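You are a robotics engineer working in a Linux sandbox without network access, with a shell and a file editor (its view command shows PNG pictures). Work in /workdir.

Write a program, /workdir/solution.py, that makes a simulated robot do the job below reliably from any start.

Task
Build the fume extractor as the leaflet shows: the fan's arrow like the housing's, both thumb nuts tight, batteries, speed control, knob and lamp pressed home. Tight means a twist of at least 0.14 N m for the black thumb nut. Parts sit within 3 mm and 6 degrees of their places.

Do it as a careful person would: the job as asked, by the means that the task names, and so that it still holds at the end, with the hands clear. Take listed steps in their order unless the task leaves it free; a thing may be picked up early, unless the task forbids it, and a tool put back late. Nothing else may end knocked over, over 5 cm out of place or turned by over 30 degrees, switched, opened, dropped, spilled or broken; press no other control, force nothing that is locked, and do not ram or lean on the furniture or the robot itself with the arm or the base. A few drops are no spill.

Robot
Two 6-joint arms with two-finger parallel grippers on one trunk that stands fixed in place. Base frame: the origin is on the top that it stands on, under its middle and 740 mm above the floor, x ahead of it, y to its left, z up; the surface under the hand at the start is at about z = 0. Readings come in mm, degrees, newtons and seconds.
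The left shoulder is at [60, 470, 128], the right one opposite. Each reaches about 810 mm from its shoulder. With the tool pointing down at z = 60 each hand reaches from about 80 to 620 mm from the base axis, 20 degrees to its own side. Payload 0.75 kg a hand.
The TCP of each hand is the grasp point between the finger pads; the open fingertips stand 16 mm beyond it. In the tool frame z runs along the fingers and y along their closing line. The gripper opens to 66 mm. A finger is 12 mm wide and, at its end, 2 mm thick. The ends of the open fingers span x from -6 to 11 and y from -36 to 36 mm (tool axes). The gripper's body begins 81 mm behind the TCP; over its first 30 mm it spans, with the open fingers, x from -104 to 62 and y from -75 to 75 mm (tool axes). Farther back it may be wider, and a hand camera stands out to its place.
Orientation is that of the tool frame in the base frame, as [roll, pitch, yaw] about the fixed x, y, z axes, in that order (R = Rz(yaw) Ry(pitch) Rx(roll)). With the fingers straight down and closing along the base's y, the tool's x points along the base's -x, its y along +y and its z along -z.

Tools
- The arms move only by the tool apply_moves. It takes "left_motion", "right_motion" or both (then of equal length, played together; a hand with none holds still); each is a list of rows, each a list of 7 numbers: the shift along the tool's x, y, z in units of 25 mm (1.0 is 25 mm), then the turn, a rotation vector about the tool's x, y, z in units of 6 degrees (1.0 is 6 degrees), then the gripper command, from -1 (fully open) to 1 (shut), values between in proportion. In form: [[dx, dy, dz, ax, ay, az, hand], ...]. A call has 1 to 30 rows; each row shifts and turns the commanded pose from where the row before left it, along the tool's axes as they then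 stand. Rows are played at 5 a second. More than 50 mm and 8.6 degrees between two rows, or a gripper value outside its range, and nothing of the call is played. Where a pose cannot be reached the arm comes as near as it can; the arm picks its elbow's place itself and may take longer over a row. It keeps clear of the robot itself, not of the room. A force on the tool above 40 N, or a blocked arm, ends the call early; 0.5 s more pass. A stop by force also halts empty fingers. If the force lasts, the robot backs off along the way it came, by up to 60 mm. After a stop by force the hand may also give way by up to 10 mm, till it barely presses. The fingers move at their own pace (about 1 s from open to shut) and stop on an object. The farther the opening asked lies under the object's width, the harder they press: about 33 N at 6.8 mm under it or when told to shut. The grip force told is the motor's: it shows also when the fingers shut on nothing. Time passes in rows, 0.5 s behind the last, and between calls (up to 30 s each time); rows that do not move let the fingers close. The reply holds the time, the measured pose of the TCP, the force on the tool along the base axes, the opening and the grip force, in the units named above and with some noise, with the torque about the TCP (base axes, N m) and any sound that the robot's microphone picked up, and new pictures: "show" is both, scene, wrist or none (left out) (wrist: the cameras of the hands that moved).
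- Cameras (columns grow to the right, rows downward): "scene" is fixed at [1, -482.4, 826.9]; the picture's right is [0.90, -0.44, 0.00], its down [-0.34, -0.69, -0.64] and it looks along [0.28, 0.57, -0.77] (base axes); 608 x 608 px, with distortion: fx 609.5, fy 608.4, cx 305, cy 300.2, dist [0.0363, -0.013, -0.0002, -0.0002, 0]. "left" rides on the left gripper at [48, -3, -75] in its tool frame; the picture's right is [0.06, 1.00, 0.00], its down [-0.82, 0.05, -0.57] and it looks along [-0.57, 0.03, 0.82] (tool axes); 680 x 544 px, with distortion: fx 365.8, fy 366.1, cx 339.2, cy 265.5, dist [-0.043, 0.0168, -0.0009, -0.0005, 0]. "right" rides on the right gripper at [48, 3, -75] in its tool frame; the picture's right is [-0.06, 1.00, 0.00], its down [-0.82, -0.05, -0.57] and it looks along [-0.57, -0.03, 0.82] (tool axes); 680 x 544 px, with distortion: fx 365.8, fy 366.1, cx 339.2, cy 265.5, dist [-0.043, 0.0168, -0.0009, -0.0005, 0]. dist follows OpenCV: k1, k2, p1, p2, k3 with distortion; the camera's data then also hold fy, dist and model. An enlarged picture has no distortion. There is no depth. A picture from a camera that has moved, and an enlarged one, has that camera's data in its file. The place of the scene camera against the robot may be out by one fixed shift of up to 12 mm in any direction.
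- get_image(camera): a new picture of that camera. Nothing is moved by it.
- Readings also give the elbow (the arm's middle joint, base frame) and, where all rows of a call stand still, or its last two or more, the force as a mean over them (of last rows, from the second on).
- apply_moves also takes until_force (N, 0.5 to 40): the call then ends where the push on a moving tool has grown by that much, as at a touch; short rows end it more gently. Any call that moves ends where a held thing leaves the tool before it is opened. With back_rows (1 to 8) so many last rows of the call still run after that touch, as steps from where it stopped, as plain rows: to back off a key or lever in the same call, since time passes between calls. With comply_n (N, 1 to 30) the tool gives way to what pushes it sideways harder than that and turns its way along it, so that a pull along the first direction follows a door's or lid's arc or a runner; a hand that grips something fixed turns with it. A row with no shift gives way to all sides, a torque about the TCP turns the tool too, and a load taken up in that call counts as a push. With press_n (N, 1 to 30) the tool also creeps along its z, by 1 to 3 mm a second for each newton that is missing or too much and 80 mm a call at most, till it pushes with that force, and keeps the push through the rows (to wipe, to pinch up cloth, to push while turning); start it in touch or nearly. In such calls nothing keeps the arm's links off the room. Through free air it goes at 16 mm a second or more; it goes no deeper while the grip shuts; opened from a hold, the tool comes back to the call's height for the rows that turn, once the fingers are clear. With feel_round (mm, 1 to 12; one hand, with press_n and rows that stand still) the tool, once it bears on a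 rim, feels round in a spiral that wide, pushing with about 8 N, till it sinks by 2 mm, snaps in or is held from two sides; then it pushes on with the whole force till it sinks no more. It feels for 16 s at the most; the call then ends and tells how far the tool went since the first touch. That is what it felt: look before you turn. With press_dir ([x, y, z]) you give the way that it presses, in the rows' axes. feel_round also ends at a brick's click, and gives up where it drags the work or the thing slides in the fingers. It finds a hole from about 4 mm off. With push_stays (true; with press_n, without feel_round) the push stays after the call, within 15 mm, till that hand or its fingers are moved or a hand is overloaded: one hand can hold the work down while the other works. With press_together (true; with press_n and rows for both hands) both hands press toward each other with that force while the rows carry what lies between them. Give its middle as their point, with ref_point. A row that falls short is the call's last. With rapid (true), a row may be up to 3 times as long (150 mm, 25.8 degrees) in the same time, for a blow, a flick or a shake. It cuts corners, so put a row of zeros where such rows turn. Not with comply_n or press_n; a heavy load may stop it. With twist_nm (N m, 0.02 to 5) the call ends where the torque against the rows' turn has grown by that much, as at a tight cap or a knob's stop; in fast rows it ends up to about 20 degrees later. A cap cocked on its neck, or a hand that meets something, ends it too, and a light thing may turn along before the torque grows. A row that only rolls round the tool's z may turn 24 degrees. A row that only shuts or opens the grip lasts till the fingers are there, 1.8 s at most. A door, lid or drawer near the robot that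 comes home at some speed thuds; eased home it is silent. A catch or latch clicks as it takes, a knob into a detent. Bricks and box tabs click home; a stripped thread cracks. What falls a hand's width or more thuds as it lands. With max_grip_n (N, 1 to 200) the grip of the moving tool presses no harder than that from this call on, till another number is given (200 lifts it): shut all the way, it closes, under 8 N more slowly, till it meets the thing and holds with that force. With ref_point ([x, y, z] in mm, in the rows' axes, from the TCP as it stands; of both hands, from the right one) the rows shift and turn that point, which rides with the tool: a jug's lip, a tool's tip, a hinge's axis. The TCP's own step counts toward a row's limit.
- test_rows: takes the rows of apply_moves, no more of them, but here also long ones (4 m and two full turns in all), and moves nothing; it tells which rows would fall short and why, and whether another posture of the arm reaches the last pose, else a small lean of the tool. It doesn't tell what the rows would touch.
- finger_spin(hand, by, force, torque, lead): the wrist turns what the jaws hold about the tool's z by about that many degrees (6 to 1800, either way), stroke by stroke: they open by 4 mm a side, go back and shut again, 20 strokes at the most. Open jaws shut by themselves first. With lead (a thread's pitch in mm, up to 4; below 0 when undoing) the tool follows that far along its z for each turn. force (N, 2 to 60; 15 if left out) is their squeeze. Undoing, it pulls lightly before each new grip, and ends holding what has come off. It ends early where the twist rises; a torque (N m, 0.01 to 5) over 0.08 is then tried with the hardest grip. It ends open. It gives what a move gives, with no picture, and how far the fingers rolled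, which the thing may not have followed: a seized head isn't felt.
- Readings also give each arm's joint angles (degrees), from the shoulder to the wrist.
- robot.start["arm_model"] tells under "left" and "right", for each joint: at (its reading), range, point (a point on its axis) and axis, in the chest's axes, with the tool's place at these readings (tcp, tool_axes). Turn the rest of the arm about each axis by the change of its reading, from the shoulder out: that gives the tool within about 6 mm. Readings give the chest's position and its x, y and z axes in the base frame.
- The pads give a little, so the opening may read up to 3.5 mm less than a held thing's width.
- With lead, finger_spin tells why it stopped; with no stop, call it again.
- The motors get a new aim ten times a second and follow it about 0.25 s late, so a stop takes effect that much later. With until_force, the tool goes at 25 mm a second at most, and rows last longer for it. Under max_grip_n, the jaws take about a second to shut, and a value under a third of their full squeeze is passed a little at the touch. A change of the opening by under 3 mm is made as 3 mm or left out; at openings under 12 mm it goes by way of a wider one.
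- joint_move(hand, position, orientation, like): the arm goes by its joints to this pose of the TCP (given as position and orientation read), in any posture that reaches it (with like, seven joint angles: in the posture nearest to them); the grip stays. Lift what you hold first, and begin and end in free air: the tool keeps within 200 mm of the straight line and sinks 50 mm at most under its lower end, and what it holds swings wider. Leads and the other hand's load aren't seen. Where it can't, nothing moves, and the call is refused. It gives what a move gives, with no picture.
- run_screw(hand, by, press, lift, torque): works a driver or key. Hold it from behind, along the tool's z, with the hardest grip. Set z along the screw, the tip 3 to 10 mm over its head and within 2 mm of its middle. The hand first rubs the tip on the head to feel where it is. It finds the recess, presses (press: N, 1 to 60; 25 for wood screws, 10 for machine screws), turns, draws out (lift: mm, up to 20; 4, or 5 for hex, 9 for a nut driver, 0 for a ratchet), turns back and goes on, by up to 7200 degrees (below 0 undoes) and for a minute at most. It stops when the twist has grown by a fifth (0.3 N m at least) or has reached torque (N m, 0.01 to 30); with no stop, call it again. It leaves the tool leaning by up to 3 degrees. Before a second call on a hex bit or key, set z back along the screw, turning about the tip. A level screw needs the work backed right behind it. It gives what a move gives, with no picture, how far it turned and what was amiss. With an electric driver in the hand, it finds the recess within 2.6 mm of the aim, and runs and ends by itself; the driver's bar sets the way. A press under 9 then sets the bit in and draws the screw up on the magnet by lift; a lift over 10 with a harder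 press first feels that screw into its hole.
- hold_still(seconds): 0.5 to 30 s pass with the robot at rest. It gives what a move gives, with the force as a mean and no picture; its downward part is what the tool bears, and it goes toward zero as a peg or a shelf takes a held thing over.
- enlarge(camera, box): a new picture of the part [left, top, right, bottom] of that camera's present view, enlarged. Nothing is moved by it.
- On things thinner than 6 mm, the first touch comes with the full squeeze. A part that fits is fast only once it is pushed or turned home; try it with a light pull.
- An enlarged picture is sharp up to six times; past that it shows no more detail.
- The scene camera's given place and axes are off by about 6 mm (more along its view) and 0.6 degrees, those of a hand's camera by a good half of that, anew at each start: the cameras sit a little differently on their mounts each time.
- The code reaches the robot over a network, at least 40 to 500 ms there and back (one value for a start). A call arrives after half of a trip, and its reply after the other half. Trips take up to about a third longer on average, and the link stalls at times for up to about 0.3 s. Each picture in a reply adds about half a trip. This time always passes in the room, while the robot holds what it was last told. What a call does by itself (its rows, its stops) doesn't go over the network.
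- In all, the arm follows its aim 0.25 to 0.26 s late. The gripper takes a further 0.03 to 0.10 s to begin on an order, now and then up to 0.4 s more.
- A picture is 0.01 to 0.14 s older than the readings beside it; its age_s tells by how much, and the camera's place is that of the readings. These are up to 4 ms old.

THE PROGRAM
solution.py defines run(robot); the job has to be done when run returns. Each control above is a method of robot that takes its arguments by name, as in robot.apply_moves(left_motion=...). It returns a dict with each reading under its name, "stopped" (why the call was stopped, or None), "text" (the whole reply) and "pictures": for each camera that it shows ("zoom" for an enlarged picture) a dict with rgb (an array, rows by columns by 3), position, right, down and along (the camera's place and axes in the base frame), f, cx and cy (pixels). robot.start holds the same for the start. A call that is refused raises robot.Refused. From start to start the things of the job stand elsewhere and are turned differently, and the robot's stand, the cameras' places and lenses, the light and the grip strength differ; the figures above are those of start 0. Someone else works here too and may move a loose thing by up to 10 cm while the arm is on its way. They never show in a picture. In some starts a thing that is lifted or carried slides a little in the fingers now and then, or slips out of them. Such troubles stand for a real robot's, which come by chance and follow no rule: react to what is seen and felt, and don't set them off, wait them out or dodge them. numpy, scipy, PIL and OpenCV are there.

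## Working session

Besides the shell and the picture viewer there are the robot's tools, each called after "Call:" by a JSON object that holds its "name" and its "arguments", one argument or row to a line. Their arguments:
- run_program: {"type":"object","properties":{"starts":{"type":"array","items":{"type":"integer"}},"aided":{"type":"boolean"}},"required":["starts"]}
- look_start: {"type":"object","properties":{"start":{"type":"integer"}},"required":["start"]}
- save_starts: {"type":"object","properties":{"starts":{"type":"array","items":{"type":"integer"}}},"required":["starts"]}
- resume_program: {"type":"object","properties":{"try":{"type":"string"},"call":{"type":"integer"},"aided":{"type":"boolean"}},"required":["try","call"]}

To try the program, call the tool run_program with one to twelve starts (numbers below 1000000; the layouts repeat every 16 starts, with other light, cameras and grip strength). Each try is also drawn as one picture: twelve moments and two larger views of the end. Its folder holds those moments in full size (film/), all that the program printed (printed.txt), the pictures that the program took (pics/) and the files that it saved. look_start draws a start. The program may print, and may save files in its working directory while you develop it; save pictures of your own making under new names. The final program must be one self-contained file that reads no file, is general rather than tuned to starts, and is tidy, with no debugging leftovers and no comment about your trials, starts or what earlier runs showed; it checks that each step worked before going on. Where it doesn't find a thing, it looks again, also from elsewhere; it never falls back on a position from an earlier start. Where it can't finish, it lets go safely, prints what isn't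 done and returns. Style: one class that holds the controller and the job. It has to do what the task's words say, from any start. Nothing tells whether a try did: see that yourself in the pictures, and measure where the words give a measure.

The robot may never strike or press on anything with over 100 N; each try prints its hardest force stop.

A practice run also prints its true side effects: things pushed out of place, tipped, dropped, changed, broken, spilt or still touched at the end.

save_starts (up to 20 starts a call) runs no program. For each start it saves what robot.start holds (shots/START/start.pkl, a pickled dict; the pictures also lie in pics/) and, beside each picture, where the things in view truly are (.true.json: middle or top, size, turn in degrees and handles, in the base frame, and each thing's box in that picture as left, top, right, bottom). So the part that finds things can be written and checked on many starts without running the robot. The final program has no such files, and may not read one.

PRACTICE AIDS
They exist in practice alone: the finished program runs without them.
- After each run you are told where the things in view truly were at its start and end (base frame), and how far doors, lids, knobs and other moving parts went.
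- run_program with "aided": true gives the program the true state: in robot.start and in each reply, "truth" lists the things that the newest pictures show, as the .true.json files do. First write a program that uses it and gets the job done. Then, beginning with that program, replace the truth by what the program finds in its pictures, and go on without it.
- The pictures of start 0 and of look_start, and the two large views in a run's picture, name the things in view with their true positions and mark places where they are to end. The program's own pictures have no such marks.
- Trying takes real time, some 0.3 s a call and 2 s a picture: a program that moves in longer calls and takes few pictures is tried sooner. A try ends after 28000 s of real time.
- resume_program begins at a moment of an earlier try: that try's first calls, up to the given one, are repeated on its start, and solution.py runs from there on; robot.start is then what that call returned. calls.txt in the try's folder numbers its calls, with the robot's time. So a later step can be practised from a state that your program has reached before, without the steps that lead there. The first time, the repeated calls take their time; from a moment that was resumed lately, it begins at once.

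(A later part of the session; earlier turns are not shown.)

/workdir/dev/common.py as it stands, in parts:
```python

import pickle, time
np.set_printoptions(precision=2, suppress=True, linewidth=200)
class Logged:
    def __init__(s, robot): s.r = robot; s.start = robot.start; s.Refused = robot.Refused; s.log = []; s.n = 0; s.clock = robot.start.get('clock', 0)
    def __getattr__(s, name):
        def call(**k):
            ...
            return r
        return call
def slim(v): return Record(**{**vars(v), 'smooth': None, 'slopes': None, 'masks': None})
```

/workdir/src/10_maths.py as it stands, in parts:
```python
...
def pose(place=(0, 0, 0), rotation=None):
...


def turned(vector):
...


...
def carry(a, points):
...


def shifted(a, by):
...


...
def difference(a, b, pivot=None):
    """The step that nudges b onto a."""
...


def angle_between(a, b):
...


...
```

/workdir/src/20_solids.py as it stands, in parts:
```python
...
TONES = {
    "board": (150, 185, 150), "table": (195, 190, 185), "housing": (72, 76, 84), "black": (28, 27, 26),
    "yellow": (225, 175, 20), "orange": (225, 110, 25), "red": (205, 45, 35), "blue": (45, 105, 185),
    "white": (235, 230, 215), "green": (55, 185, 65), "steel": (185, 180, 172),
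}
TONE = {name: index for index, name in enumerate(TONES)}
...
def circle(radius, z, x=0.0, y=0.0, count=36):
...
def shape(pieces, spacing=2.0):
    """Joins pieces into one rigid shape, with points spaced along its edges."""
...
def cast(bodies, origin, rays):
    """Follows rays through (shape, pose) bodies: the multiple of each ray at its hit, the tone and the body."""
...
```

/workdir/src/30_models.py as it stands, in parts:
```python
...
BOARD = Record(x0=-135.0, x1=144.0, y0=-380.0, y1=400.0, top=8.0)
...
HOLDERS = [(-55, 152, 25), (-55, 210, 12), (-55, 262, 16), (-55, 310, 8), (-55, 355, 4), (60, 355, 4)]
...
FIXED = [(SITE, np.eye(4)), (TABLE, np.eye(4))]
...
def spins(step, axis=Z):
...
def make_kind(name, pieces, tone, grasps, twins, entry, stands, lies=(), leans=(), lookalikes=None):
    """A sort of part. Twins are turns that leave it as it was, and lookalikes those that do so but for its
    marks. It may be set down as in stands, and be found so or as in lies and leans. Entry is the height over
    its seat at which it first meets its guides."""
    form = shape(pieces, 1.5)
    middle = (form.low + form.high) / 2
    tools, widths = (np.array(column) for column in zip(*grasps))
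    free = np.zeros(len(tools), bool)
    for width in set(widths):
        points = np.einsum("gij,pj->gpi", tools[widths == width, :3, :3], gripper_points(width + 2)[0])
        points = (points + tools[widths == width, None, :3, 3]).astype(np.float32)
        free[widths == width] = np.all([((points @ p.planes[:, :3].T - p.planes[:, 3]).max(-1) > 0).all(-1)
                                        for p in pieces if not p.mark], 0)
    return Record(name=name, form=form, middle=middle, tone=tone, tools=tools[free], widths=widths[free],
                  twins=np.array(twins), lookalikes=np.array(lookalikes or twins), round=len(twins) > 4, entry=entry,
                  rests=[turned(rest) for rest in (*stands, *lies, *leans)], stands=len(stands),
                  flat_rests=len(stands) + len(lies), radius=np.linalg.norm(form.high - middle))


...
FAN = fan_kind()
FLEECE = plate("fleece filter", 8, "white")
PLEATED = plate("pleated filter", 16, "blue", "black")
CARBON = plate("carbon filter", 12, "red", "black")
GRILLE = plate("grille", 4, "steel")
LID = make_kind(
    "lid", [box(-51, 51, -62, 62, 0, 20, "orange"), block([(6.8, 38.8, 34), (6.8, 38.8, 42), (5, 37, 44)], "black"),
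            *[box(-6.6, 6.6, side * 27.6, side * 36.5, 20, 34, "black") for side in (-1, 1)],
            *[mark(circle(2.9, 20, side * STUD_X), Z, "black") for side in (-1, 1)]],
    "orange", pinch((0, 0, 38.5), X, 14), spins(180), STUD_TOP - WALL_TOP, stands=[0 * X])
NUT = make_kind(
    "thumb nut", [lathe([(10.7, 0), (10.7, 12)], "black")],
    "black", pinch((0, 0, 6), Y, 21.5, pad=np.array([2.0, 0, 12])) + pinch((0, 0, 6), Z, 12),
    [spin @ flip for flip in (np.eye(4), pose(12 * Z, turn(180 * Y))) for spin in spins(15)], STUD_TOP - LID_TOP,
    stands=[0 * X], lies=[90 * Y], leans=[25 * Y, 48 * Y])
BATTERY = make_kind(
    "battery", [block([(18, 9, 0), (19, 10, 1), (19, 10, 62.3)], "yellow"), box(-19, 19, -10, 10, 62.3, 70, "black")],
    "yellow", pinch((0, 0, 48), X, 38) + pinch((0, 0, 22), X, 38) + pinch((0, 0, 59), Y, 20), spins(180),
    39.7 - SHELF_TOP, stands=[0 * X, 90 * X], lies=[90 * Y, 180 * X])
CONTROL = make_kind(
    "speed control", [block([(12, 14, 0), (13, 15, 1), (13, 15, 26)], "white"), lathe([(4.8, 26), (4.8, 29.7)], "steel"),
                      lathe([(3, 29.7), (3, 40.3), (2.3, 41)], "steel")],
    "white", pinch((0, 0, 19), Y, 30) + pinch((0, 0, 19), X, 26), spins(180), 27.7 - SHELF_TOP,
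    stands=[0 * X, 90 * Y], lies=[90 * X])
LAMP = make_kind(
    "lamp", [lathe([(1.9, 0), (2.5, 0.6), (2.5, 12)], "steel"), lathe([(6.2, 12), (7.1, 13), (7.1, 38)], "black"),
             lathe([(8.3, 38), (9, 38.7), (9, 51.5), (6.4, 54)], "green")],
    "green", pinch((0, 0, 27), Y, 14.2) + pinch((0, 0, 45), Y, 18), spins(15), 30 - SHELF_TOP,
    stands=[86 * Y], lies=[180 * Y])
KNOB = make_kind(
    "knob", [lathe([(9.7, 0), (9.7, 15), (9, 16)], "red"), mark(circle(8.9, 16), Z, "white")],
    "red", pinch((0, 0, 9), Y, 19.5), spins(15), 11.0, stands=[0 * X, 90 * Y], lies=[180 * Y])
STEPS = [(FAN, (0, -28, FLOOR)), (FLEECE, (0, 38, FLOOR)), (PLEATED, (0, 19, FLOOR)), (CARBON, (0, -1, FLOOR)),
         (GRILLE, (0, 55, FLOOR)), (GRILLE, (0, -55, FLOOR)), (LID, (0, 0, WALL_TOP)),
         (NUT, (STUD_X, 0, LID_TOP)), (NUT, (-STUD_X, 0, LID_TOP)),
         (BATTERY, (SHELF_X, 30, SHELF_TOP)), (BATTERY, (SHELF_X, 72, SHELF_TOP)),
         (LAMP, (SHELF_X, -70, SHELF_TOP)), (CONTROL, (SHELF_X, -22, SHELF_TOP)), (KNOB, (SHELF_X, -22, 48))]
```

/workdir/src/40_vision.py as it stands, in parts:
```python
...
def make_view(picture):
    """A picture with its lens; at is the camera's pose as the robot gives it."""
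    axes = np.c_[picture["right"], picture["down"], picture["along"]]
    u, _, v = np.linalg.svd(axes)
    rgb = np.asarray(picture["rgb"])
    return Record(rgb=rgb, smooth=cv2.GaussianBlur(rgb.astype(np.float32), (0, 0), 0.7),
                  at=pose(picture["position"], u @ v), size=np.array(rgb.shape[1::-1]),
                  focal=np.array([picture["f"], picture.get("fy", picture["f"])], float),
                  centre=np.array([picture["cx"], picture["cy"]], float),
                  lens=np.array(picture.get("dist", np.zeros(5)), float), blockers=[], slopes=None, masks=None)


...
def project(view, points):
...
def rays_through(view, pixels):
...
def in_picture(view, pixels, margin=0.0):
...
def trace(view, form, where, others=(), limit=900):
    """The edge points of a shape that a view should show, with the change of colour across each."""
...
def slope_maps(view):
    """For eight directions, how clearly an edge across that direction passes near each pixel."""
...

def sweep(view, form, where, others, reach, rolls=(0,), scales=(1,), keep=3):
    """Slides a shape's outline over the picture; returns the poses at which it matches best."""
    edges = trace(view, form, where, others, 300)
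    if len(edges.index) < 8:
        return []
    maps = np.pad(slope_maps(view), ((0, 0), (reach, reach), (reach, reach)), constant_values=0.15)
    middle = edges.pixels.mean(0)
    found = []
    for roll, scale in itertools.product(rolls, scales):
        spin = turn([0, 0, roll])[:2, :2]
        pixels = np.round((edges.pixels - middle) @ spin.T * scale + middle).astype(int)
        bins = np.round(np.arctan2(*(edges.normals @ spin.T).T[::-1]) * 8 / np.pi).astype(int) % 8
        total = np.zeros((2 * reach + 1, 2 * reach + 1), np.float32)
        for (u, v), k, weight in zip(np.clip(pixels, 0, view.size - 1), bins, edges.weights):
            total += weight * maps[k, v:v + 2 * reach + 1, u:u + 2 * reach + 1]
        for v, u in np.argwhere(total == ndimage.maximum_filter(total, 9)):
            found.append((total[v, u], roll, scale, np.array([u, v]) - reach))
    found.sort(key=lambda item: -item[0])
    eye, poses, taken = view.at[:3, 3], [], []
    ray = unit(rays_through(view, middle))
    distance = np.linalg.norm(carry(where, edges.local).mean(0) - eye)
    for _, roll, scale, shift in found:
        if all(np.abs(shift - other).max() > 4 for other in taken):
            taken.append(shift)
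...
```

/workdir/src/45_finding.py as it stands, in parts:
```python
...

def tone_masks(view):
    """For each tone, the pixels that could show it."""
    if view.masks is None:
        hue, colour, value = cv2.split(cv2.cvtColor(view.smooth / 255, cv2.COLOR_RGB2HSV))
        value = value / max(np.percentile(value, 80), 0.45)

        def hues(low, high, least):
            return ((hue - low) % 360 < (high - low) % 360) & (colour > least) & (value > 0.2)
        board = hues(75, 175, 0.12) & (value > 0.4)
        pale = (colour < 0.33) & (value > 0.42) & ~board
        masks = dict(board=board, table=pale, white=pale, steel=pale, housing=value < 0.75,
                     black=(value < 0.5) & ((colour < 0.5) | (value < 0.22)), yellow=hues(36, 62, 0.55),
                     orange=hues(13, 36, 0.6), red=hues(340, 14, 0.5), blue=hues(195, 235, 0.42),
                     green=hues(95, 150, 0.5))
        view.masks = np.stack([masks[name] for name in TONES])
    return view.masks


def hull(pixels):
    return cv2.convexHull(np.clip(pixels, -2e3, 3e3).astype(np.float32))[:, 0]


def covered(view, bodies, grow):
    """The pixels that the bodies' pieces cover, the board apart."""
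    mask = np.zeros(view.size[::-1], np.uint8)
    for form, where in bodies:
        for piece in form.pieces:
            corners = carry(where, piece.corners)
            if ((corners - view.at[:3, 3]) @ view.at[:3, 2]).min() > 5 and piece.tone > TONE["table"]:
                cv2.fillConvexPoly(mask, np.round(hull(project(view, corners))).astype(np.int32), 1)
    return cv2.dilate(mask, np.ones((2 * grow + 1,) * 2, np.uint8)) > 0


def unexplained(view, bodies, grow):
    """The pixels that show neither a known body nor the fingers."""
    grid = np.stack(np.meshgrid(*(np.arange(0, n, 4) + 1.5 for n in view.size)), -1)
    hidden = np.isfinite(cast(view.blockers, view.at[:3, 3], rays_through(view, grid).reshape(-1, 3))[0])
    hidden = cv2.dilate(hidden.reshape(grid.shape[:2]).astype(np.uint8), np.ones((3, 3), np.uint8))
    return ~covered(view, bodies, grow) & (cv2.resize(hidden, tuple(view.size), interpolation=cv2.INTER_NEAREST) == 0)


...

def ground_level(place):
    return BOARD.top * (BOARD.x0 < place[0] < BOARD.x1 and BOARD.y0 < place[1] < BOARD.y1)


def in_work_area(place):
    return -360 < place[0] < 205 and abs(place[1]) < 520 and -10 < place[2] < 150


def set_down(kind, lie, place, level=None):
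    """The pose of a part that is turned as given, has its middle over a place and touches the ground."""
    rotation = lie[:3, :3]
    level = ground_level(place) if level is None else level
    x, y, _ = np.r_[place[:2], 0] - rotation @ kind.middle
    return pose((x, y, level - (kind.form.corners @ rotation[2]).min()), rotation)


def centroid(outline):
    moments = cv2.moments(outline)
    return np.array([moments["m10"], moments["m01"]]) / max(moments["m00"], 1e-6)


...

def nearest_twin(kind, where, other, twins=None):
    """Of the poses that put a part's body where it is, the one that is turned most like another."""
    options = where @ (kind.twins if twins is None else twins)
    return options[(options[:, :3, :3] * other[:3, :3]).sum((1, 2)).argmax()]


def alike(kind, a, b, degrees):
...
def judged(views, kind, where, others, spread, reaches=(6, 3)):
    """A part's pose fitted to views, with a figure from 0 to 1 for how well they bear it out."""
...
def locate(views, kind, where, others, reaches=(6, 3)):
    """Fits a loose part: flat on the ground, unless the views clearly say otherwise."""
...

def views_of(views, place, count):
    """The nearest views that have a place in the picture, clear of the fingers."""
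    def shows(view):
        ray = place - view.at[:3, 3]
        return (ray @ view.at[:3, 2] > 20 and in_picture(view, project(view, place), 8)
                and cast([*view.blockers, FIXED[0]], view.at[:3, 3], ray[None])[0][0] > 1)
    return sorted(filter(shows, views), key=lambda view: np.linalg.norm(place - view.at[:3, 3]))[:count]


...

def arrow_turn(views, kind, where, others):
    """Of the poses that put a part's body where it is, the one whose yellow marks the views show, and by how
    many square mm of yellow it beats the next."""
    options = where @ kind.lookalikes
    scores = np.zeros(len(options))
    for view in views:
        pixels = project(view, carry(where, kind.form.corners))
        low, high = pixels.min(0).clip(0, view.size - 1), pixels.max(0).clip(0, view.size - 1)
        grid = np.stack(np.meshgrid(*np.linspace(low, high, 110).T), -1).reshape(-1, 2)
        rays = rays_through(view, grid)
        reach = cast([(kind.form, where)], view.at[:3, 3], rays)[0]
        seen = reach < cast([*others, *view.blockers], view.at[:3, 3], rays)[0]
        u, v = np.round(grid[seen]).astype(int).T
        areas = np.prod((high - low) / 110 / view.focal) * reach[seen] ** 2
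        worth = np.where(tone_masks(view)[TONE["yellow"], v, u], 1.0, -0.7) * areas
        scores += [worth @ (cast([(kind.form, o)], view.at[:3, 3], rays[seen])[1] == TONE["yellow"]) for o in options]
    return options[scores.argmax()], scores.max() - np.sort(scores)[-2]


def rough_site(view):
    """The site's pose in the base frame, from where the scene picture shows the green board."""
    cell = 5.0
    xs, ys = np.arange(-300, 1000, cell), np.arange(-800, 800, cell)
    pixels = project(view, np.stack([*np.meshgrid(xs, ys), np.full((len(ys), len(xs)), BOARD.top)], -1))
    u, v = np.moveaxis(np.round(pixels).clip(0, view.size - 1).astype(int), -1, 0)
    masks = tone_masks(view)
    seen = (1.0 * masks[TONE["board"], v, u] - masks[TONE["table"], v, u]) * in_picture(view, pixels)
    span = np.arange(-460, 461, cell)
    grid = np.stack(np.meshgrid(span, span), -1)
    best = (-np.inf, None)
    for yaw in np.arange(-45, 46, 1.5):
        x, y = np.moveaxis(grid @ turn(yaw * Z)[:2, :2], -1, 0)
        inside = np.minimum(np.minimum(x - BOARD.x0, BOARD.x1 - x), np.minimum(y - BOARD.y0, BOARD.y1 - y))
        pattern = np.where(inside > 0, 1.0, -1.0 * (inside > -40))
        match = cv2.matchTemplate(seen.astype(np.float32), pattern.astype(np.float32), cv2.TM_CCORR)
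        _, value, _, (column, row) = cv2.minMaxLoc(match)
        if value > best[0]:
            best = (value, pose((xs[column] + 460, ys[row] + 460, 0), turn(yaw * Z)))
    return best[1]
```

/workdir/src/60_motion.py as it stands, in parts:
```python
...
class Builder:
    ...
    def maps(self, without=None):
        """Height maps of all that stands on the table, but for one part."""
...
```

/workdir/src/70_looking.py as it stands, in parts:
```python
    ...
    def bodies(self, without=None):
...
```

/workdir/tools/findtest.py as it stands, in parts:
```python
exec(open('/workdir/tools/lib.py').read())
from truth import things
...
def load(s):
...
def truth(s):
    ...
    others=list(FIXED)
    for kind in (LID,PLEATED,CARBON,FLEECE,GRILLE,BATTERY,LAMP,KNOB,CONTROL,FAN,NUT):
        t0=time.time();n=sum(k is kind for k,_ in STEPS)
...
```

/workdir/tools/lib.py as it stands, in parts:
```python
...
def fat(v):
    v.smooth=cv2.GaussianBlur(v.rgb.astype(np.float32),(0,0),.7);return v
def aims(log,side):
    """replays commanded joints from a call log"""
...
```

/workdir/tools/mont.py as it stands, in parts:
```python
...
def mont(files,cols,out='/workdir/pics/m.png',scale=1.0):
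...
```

View /workdir/pics/m.png

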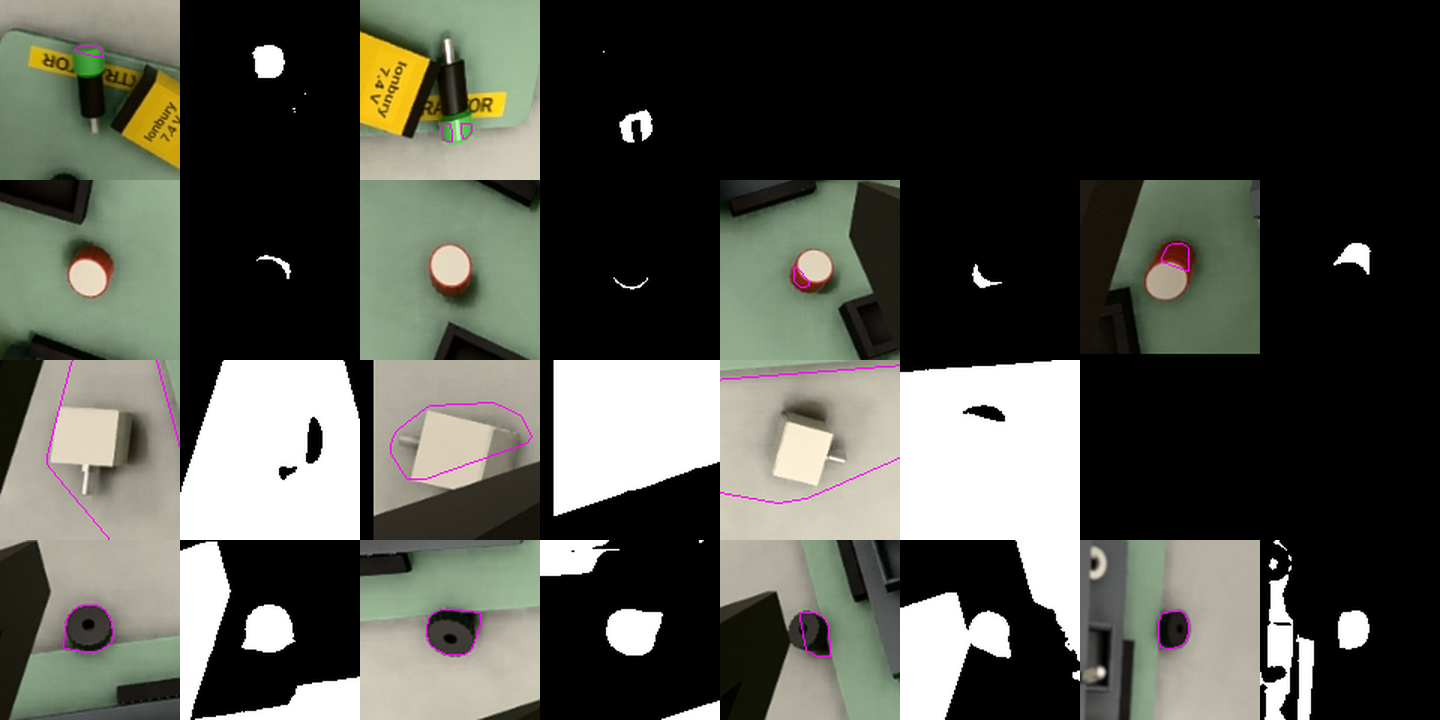

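```bash
cd /workdir; python3 - <<'E'
import re
s=open('src/45_finding.py').read()
a=s.index('def tone_masks');b=s.index('def ground_level')
s=s[:a]+'''def tone_masks(view):
    """For each tone, the pixels that could show it."""
    if view.masks is None:
        hue, colour, value = cv2.split(cv2.cvtColor(view.smooth / 255, cv2.COLOR_RGB2HSV))
        value = value / max(np.percentile(value, 80), 0.45)

        def hues(low, high, least, darkest=0.2):
            return ((hue - low) % 360 < (high - low) % 360) & (colour > least) & (value > darkest)
        board = hues(75, 175, 0.12, 0.36) & (colour < 0.5)
        pale = (colour < 0.36) & (value > 0.42) & ~board
        grey = (colour < 0.5) | (value < 0.22)
        masks = dict(board=board, table=pale, white=pale, steel=pale | (value > 0.25) & ~board,
                     housing=grey & (value < 0.75), black=grey & (value < 0.5) & ~board, yellow=hues(36, 62, 0.55),
                     orange=hues(13, 36, 0.6), red=hues(340, 22, 0.55, 0.15), blue=hues(195, 235, 0.42),
                     green=hues(95, 150, 0.5))
        view.masks = np.stack([masks[name] for name in TONES])
    return view.masks


def hull(pixels):
    return cv2.convexHull(np.clip(pixels, -2e3, 3e3).astype(np.float32))[:, 0]


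def grown(mask, by):
    return cv2.dilate(mask.astype(np.uint8), np.ones((2 * by + 1,) * 2, np.uint8)) > 0


def explained(view, bodies):
    """The pixels that show the fingers, the bare ground or a known body."""
    masks = tone_masks(view)
    if view.ground is None:
        grid = np.stack(np.meshgrid(*(np.arange(0, n, 4) + 1.5 for n in view.size)), -1)
        eye, rays = view.at[:3, 3], rays_through(view, grid)
        x, y, _ = np.moveaxis(eye + rays * (BOARD.top / 2 - eye[2]) / np.minimum(rays[..., 2:], -1e-3), -1, 0)
        hidden = np.isfinite(cast(view.blockers, eye, rays.reshape(-1, 3))[0]).reshape(x.shape)
        hidden, board, table = (cv2.resize(grown(mask, 1).astype(np.uint8), tuple(view.size)) > 0
                                for mask in (hidden, inside_board(x, y) > -3, inside_board(x, y) < 3))
        creases = (slope_maps(view).max(0) > 0.12) & ~grown(~masks[TONE["table"]], 4) & ~board
        view.ground = hidden | board & masks[TONE["board"]] | table & masks[TONE["table"]] & ~grown(creases, 2)
    cover = np.zeros(masks.shape, np.uint8)
    for form, where in bodies:
        for piece in form.pieces:
            corners = carry(where, piece.corners)
            if piece.tone > TONE["table"] and ((corners - view.at[:3, 3]) @ view.at[:3, 2]).min() > 5:
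                outline = np.round(hull(project(view, corners))).astype(np.int32)
                cv2.fillConvexPoly(cover[piece.tone], outline, 1)
                cv2.polylines(cover[piece.tone], [outline], True, 1, 5)
    return view.ground | (cover & masks).any(0)


def inside_board(x, y):
    return np.minimum(np.minimum(x - BOARD.x0, BOARD.x1 - x), np.minimum(y - BOARD.y0, BOARD.y1 - y))


'''+s[b:]
s=s.replace('''    return BOARD.top * (BOARD.x0 < place[0] < BOARD.x1 and BOARD.y0 < place[1] < BOARD.y1)


def in_work_area(place):
    return -360 < place[0] < 205 and abs(place[1]) < 520 and -10 < place[2] < 150
''','''    return BOARD.top * (inside_board(place[..., 0], place[..., 1]) > 0)
''').replace("level = ground_level(place) if","level = ground_level(np.asarray(place)) if")
a=s.index('def centroid');b=s.index('def nearest_twin')
s=s[:a]+'''def unhidden(view, places, bodies, margin):
    """Which of the places a view has in its picture with nothing in front of them."""
    rays = places - view.at[:3, 3]
    seen = (rays @ view.at[:3, 2] > 25) & in_picture(view, project(view, places), margin)
    seen[seen] = cast([*view.blockers, *bodies], view.at[:3, 3], rays[seen])[0] > 0.98
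    return seen


def likely_places(views, kind, others):
    """Places at which the views agree that something of a kind's tone lies, the likeliest first."""
    grid = np.stack(np.meshgrid(np.arange(-330.0, 206, 5), np.arange(-470.0, 471, 5)), -1)
    places = np.dstack([grid, ground_level(grid) + kind.size / 2]).reshape(-1, 3)
    votes, voters = np.zeros(len(places)), np.full(len(places), 0.25)
    for view in views:
        novel = tone_masks(view)[TONE[kind.tone]] & ~explained(view, others)
        sums = cv2.integral(cv2.morphologyEx(novel.astype(np.uint8), cv2.MORPH_OPEN, np.ones((2, 2), np.uint8)))
        seen = unhidden(view, places, others, 3)
        rays = places[seen] - view.at[:3, 3]
        half = 0.6 * kind.size * view.focal[0] / (rays @ view.at[:3, 2])
        (u0, v0), (u1, v1) = (np.round(project(view, places[seen]) + side * half[:, None]).clip(0, view.size)
                              .astype(int).T for side in (-1, 1))
        filled = (sums[v1, u1] - sums[v0, u1] - sums[v1, u0] + sums[v0, u0]) / (2 * half) ** 2
        weights = np.minimum(1, (300 / np.linalg.norm(rays, axis=1)) ** 3)
        votes[seen] += weights * filled / (filled + 0.1)
        voters[seen] += weights
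    share = cv2.GaussianBlur((votes / voters).reshape(grid.shape[:2]), (0, 0), kind.size / 20)
    peaks = np.flatnonzero((share == ndimage.maximum_filter(share, 1 + 2 * int(kind.size / 7))) & (share > 0.12))
    return places[peaks[np.argsort(-share.ravel()[peaks])]]


def guesses(view, kind, place, others, keep):
    """The resting poses near a place in which a part would best explain a view."""
    eye = view.at[:3, 3]
    reach = int((8 + 0.6 * kind.radius) * view.focal[0] / np.linalg.norm(place - eye))
    gains = np.where(tone_masks(view), ~explained(view, others), -1.0).astype(np.float32)
    border = ((0, 0), (reach, reach), (reach, reach))
    gains, slopes = np.pad(gains, border), np.pad(slope_maps(view) - 0.2, border)
    ranked = []
    for lie in kind.lies:
        where = set_down(kind, lie, place)
        pixels = project(view, carry(where, kind.form.corners))
        grid = np.stack(np.meshgrid(*np.linspace(pixels.min(0), pixels.max(0), 14).T), -1).reshape(-1, 2)
        tones = cast([(kind.form, where)], eye, rays_through(view, grid))[1]
        hit = (tones >= 0) & in_picture(view, grid)
        edges = trace(view, kind.form, where, (), 60)
        cell = np.ptp(pixels, axis=0).prod() / 13 ** 2
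        total = (slid(gains, tones[hit], grid[hit], np.full(hit.sum(), np.sqrt(cell / max(hit.sum(), 1))), reach)
                 + slid(slopes, directions(edges.normals), edges.pixels,
                        edges.weights * np.sqrt(cell * hit.sum()) * 2 / max(edges.weights.sum(), 1e-6), reach))
        middle = carry(where, kind.middle)
        ray = rays_through(view, project(view, middle) + np.unravel_index(total.argmax(), total.shape)[::-1] - reach)
        ranked.append((total.max(), shifted(where, eye + ray * (middle[2] - eye[2]) / ray[2] - middle)))
    chosen = []
    for _, where in sorted(ranked, key=lambda item: -item[0]):
        if len(chosen) < keep and not any(alike(kind, where, other, 25) for other in chosen):
            chosen.append(where)
    return chosen


'''+s[b:]
a=s.index('def views_of');b=s.index('def arrow_turn')
s=s[:a]+'''def views_of(views, kind, place, others, count):
    """The views that show a part at a place best: from nearby, and with little in front of it."""
    around = place + np.vstack([circle(0.7 * kind.radius, 0.3 * kind.size, count=8), [0, 0, 0.3 * kind.size]])
    worth = np.array([unhidden(view, around, others, 3).mean() ** 2 / np.linalg.norm(place - view.at[:3, 3])
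                      for view in views])
    return [views[i] for i in np.argsort(-worth)[:count] if worth[i] > 0.15 * worth.max()]


def search(views, kind, others, count=1):
    """The best places at which the views show parts of a kind that are not among the known bodies."""
    found = []

    def weigh(where):
        near = views_of(views, kind, carry(where, kind.middle), others, 3)
        return locate(near, kind, where, others, (5 + kind.radius / 8, 5, 3)) if near else Record(quality=0.0)

    for place in likely_places(views, kind, others)[:count + 4]:
        if sum(result.quality > 0.55 for result in found) == count:
            break
        tries = [weigh(where) for view in views_of(views, kind, place, others, 2)
                 for where in guesses(view, kind, place, others, 2)]
        found += sorted((result for result in tries if result.quality > 0.1), key=lambda result: -result.quality)[:1]
        found.sort(key=lambda result: -result.quality)
        middles = [carry(result.pose, kind.middle) for result in found]
        found = [result for i, result in enumerate(found)
                 if all(np.linalg.norm(middles[i] - middle) > 0.7 * kind.size for middle in middles[:i])]
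    return found


'''+s[b:]
s=s.replace('''        inside = np.minimum(np.minimum(x - BOARD.x0, BOARD.x1 - x), np.minimum(y - BOARD.y0, BOARD.y1 - y))
        pattern = np.where(inside > 0, 1.0, -1.0 * (inside > -40))''','''        pattern = np.where(inside_board(x, y) > 0, 1.0, -1.0 * (inside_board(x, y) > -40))''')
open('src/45_finding.py','w').write(s)

s=open('src/40_vision.py').read()
s=s.replace("blockers=[], slopes=None, masks=None)","blockers=[],\n                  slopes=None, masks=None, ground=None)")
s=s.replace('''def sweep(view''','''def directions(normals):
    return np.round(np.arctan2(normals[:, 1], normals[:, 0]) * 8 / np.pi).astype(int) % 8


def slid(maps, layers, pixels, weights, reach):
    """For every shift within reach, the weighted sum that some pixels collect from maps padded by that reach."""
    total = np.zeros((2 * reach + 1, 2 * reach + 1), np.float32)
    pixels = np.round(pixels).astype(int).clip(0, np.array(maps.shape[:0:-1]) - 2 * reach - 1)
    for layer, (u, v), weight in zip(layers.tolist(), pixels.tolist(), weights.tolist()):
        total += weight * maps[layer, v:v + 2 * reach + 1, u:u + 2 * reach + 1]
    return total


def sweep(view''')
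a=s.index("        pixels = np.round((edges.pixels - middle) @ spin.T");b=s.index("        for v, u in np.argwhere(total")
s=s[:a]+'''        total = slid(maps, directions(edges.normals @ spin.T), (edges.pixels - middle) @ spin.T * scale + middle,
                     edges.weights, reach)
'''+s[b:]
open('src/40_vision.py','w').write(s)

s=open('src/30_models.py').read()
s=s.replace('''    return Record(name=name, form=form, middle=middle, tone=tone,''','''    rests, lookalikes = [turned(rest) for rest in (*stands, *lies, *leans)], np.array(lookalikes or twins)
    layouts = np.array([spin @ rest for rest in rests for spin in spins(15)])
    likeness = np.einsum("aij,tjk,bik->abt", layouts[:, :3, :3], lookalikes[:, :3, :3], layouts[:, :3, :3]).max(-1)
    return Record(name=name, form=form, middle=middle, tone=tone,''')
s=s.replace('''twins=np.array(twins), lookalikes=np.array(lookalikes or twins), round=len(twins) > 4, entry=entry,
                  rests=[turned(rest) for rest in (*stands, *lies, *leans)], stands=len(stands),
                  flat_rests=len(stands) + len(lies), radius=np.linalg.norm(form.high - middle))''','''twins=np.array(twins), lookalikes=lookalikes, round=len(twins) > 4, entry=entry,
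                  rests=rests, stands=len(stands), flat_rests=len(stands) + len(lies),
                  lies=layouts[~np.tril(likeness > 2.99, -1).any(1)], radius=np.linalg.norm(form.high - middle),
                  size=np.clip(np.median(form.high - form.low), 18, 50))''')
open('src/30_models.py','w').write(s)
s=open('tools/lib.py').read().replace("return v\n","v.ground=None;return v\n",1)
open('tools/lib.py','w').write(s)
s=open('dev/common.py').read().replace("'masks': None}","'masks': None, 'ground': None}")
open('dev/common.py','w').write(s)
E
python3 - <<'E'
s=open('/workdir/tools/findtest.py').read()
a=s.index("    for kind in (LID")
s=s[:a]+'''    held=[(k,pose((x,y,12))) for k,(x,y,t) in zip((FAN,CARBON,PLEATED,FLEECE,GRILLE,GRILLE),HOLDERS)]
    for i,(kind,w) in enumerate(held):
        o=others+[(k.form,p) for j,(k,p) in enumerate(held) if j>i]
        r=judged(views_of(views,kind,carry(w,kind.middle)+[0,0,20],o,3),kind,w,o,[1,1,.5,1,1,1],(4,3))
        print(f'{kind.name[:6]} q{r.quality:.2f} s{r.score:.2f} {np.abs(difference(r.pose,w)).max():.1f}',end=' | ')
        if r.quality>.3 or kind is not FAN: others.append((kind.form,r.pose))
    print()
    for kind in (LID,BATTERY,LAMP,KNOB,FAN,CONTROL,NUT):
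        if any(f is kind.form for f,_ in others): continue
        t0=time.time();n=sum(k is kind for k,_ in STEPS)
        found=search(views,kind,others,n)
        print(f'{kind.name:15s} {time.time()-t0:4.1f}s',end=' ')
        for r in found[:n+1]:
            m=carry(r.pose,kind.middle);d=min([(np.linalg.norm(m-c),) for k,c,t in T if k is kind]+[(999,)])[0]
            print(f'[q{r.quality:.2f} s{r.score:.2f} d{d:.1f} tilt{angle_between(r.pose[:3,2],Z):.0f}]',end='' if d<2 else str(m.round().astype(int)))
        if kind is FAN and found:
            w,by=arrow_turn(views_of(views,kind,carry(found[0].pose,kind.middle),others,4),kind,found[0].pose,others);print(' arrow',-w[:3,1],'up',w[:3,2],round(by),[(t['yaw'],t['tilt']) for k,c,t in T if k is kind],end='')
        print()
        others+=[(kind.form,r.pose) for r in found[:n]]
'''
open('/workdir/tools/findtest.py','w').write(s)
E
export OMP_NUM_THREADS=1 OPENBLAS_NUM_THREADS=1; (python3 tools/findtest.py 0 2 > /tmp/a.txt 2>&1 &  python3 tools/findtest.py 4 8 > /tmp/b.txt 2>&1; wait); cat /tmp/a.txt /tmp/b.txt
```

```text
== start 0 16
fan q0.62 s0.69 0.6 | carbon q0.63 s0.83 0.6 | pleate q0.69 s0.78 0.5 | fleece q0.57 s0.71 0.6 | grille q0.39 s0.78 0.5 | grille q0.58 s0.81 0.8 | 
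lid              5.6s [q0.65 s0.78 d0.1 tilt0]
battery          5.2s [q0.73 s0.81 d0.4 tilt90][q0.71 s0.83 d0.2 tilt90]
lamp             6.0s [q0.51 s0.71 d0.3 tilt86][q0.13 s0.37 d339.7 tilt175][ 54 -24  35]
knob             1.9s [q0.54 s0.87 d0.3 tilt0]
speed control   10.2s [q0.73 s0.75 d0.2 tilt90][q0.40 s0.40 d483.9 tilt92][191 139   9]
thumb nut        9.0s [q0.76 s0.91 d0.9 tilt22][q0.66 s0.76 d0.6 tilt0][q0.27 s0.30 d158.8 tilt44][-295    2   12]
== start 2 16
fan q0.02 s0.09 0.3 | carbon q0.48 s0.61 1.2 | pleate q0.70 s0.77 0.5 | fleece q0.60 s0.70 1.0 | grille q0.49 s0.72 1.3 | grille q0.56 s0.74 0.8 | 
lid              5.5s [q0.63 s0.82 d0.2 tilt0]
battery          6.3s [q0.76 s0.85 d0.5 tilt90][q0.66 s0.80 d0.3 tilt90]
lamp             3.4s [q0.59 s0.73 d0.4 tilt88]
knob             3.3s [q0.82 s0.91 d0.9 tilt87]
fan              8.5s [q0.47 s0.70 d0.5 tilt0][q0.25 s0.29 d294.7 tilt105][-221  403   25] arrow [-0.91  0.41  0.  ] up [ 0. -0.  1.] 309 [(156.0, 0)]
speed control    7.6s [q0.59 s0.70 d0.5 tilt90][q0.42 s0.42 d417.4 tilt90][211 149  15]
thumb nut        8.6s [q0.68 s0.82 d0.5 tilt4][q0.22 s0.22 d314.5 tilt90][-146   96   11][q0.22 s0.23 d630.0 tilt0][-178  411    6]
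== start 4 17
fan q0.06 s0.17 0.9 | carbon q0.71 s0.84 0.5 | pleate q0.71 s0.82 0.6 | fleece q0.63 s0.73 0.6 | grille q0.47 s0.77 1.1 | grille q0.47 s0.78 1.0 | 
lid              5.6s [q0.63 s0.83 d0.2 tilt0]
battery          8.4s [q0.67 s0.80 d0.2 tilt90][q0.44 s0.74 d0.6 tilt90]
lamp             2.9s [q0.62 s0.78 d0.6 tilt86]
knob             3.6s [q0.55 s0.85 d0.3 tilt0]
fan              2.7s [q0.64 s0.75 d0.6 tilt90] arrow [-0. -0. -1.] up [-1.    0.09  0.  ] 26 [(-5.0, 90)]
speed control    5.3s [q0.63 s0.72 d0.2 tilt90][q0.28 s0.33 d396.9 tilt90][193 -70  13]
thumb nut        6.6s [q0.62 s0.78 d1.6 tilt23][q0.26 s0.28 d213.1 tilt22][-296  -53   13][q0.23 s0.24 d246.5 tilt46][-233 -400   10]
== start 8 16
fan q0.04 s0.18 0.9 | carbon q0.66 s0.80 0.5 | pleate q0.78 s0.85 0.4 | fleece q0.67 s0.78 0.3 | grille q0.43 s0.81 0.4 | grille q0.50 s0.75 0.8 | 
lid              5.6s [q0.66 s0.83 d0.1 tilt0]
battery          5.7s [q0.70 s0.80 d0.6 tilt90][q0.59 s0.72 d0.1 tilt90]
lamp             9.9s [q0.48 s0.68 d0.4 tilt86][q0.11 s0.29 d188.5 tilt180][ 54 -36  35]
knob             3.3s [q0.68 s0.79 d1.0 tilt87]
fan              2.9s [q0.60 s0.68 d1.7 tilt1] arrow [ 1.    0.04 -0.  ] up [ 0.01 -0.02  1.  ] 190 [(1.0, 0)]
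speed control   11.9s [q0.38 s0.39 d367.0 tilt87][187  56  11][q0.37 s0.38 d439.8 tilt90][193 132  13]
thumb nut       11.1s [q0.58 s0.72 d0.1 tilt0][q0.27 s0.45 d296.0 tilt51][196  18  16][q0.26 s0.27 d268.9 tilt28][-237 -399    8]
```

```bash
cd /workdir; cat > /tmp/d1.py <<'E'
exec(open('/workdir/tools/findtest.py').read().split("if __name__")[0])
tiles=[]
for s,kinds in ((2,[NUT]),(4,[NUT]),(8,[NUT,CONTROL])):
  views,arms=load(s);T=truth(s)
  for k,c,t in T:
    if k not in kinds: continue
    vs=views_of(views,k,c,FIXED,5)
    print(s,k.name,c,t['tilt'],len(vs),[np.linalg.norm(p[:2]-c[:2]).round() for p in likely_places(views,k,FIXED+[(LID.form,pose((900,0,0)))])[:12]])
    for v in vs:
        u,w=project(v,c).round().astype(int).clip(0,v.size-1)
        pad=lambda a:np.pad(a,((50,50),(50,50))+((0,0),)*(a.ndim-2))[w:w+100,u:u+100]
        m=((tone_masks(v)[TONE[k.tone]]&~explained(v,FIXED))*255).astype(np.uint8)
        tiles+=[pad(v.rgb),np.dstack([pad(m)]*3)]
    while len(tiles)%10: tiles.append(np.zeros((100,100,3),np.uint8))
mont(tiles,10,scale=1.4)
E
python3 /tmp/d1.py
```

```text
2 thumb nut [ -64. -208.   14.] 0 5 [np.float64(326.0), np.float64(282.0), np.float64(2.0), np.float64(638.0), np.float64(612.0), np.float64(142.0), np.float64(281.0), np.float64(188.0), np.float64(463.0), np.float64(91.0), np.float64(277.0), np.float64(607.0)]
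2 thumb nut [  88. -317.   14.] 0 4 [np.float64(487.0), np.float64(469.0), np.float64(187.0), np.float64(783.0), np.float64(765.0), np.float64(65.0), np.float64(364.0), np.float64(3.0), np.float64(547.0), np.float64(277.0), np.float64(352.0), np.float64(771.0)]
4 thumb nut [-124. -179.   14.] 0 4 [np.float64(326.0), np.float64(349.0), np.float64(549.0), np.float64(217.0), np.float64(254.0), np.float64(306.0), np.float64(256.0), np.float64(458.0), np.float64(214.0), np.float64(227.0), np.float64(361.0), np.float64(477.0)]
4 thumb nut [  45. -327.   14.] 0 2 [np.float64(523.0), np.float64(541.0), np.float64(740.0), np.float64(441.0), np.float64(478.0), np.float64(374.0), np.float64(292.0), np.float64(494.0), np.float64(64.0), np.float64(3.0), np.float64(337.0), np.float64(578.0)]
8 thumb nut [ -25. -234.   14.] 0 5 [np.float64(338.0), np.float64(385.0), np.float64(331.0), np.float64(221.0), np.float64(1.0), np.float64(283.0), np.float64(666.0), np.float64(654.0), np.float64(346.0), np.float64(266.0), np.float64(471.0), np.float64(117.0)]
8 thumb nut [  92. -259.   14.] 0 3 [np.float64(417.0), np.float64(458.0), np.float64(443.0), np.float64(312.0), np.float64(119.0), np.float64(372.0), np.float64(725.0), np.float64(718.0), np.float64(306.0), np.float64(195.0), np.float64(484.0), np.float64(4.0)]
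8 speed control [  49. -284.   21.] 90 3 [np.float64(355.0), np.float64(452.0), np.float64(430.0), np.float64(275.0), np.float64(383.0), np.float64(365.0), np.float64(6.0), np.float64(706.0), np.float64(684.0), np.float64(209.0), np.float64(129.0), np.float64(298.0)]
```

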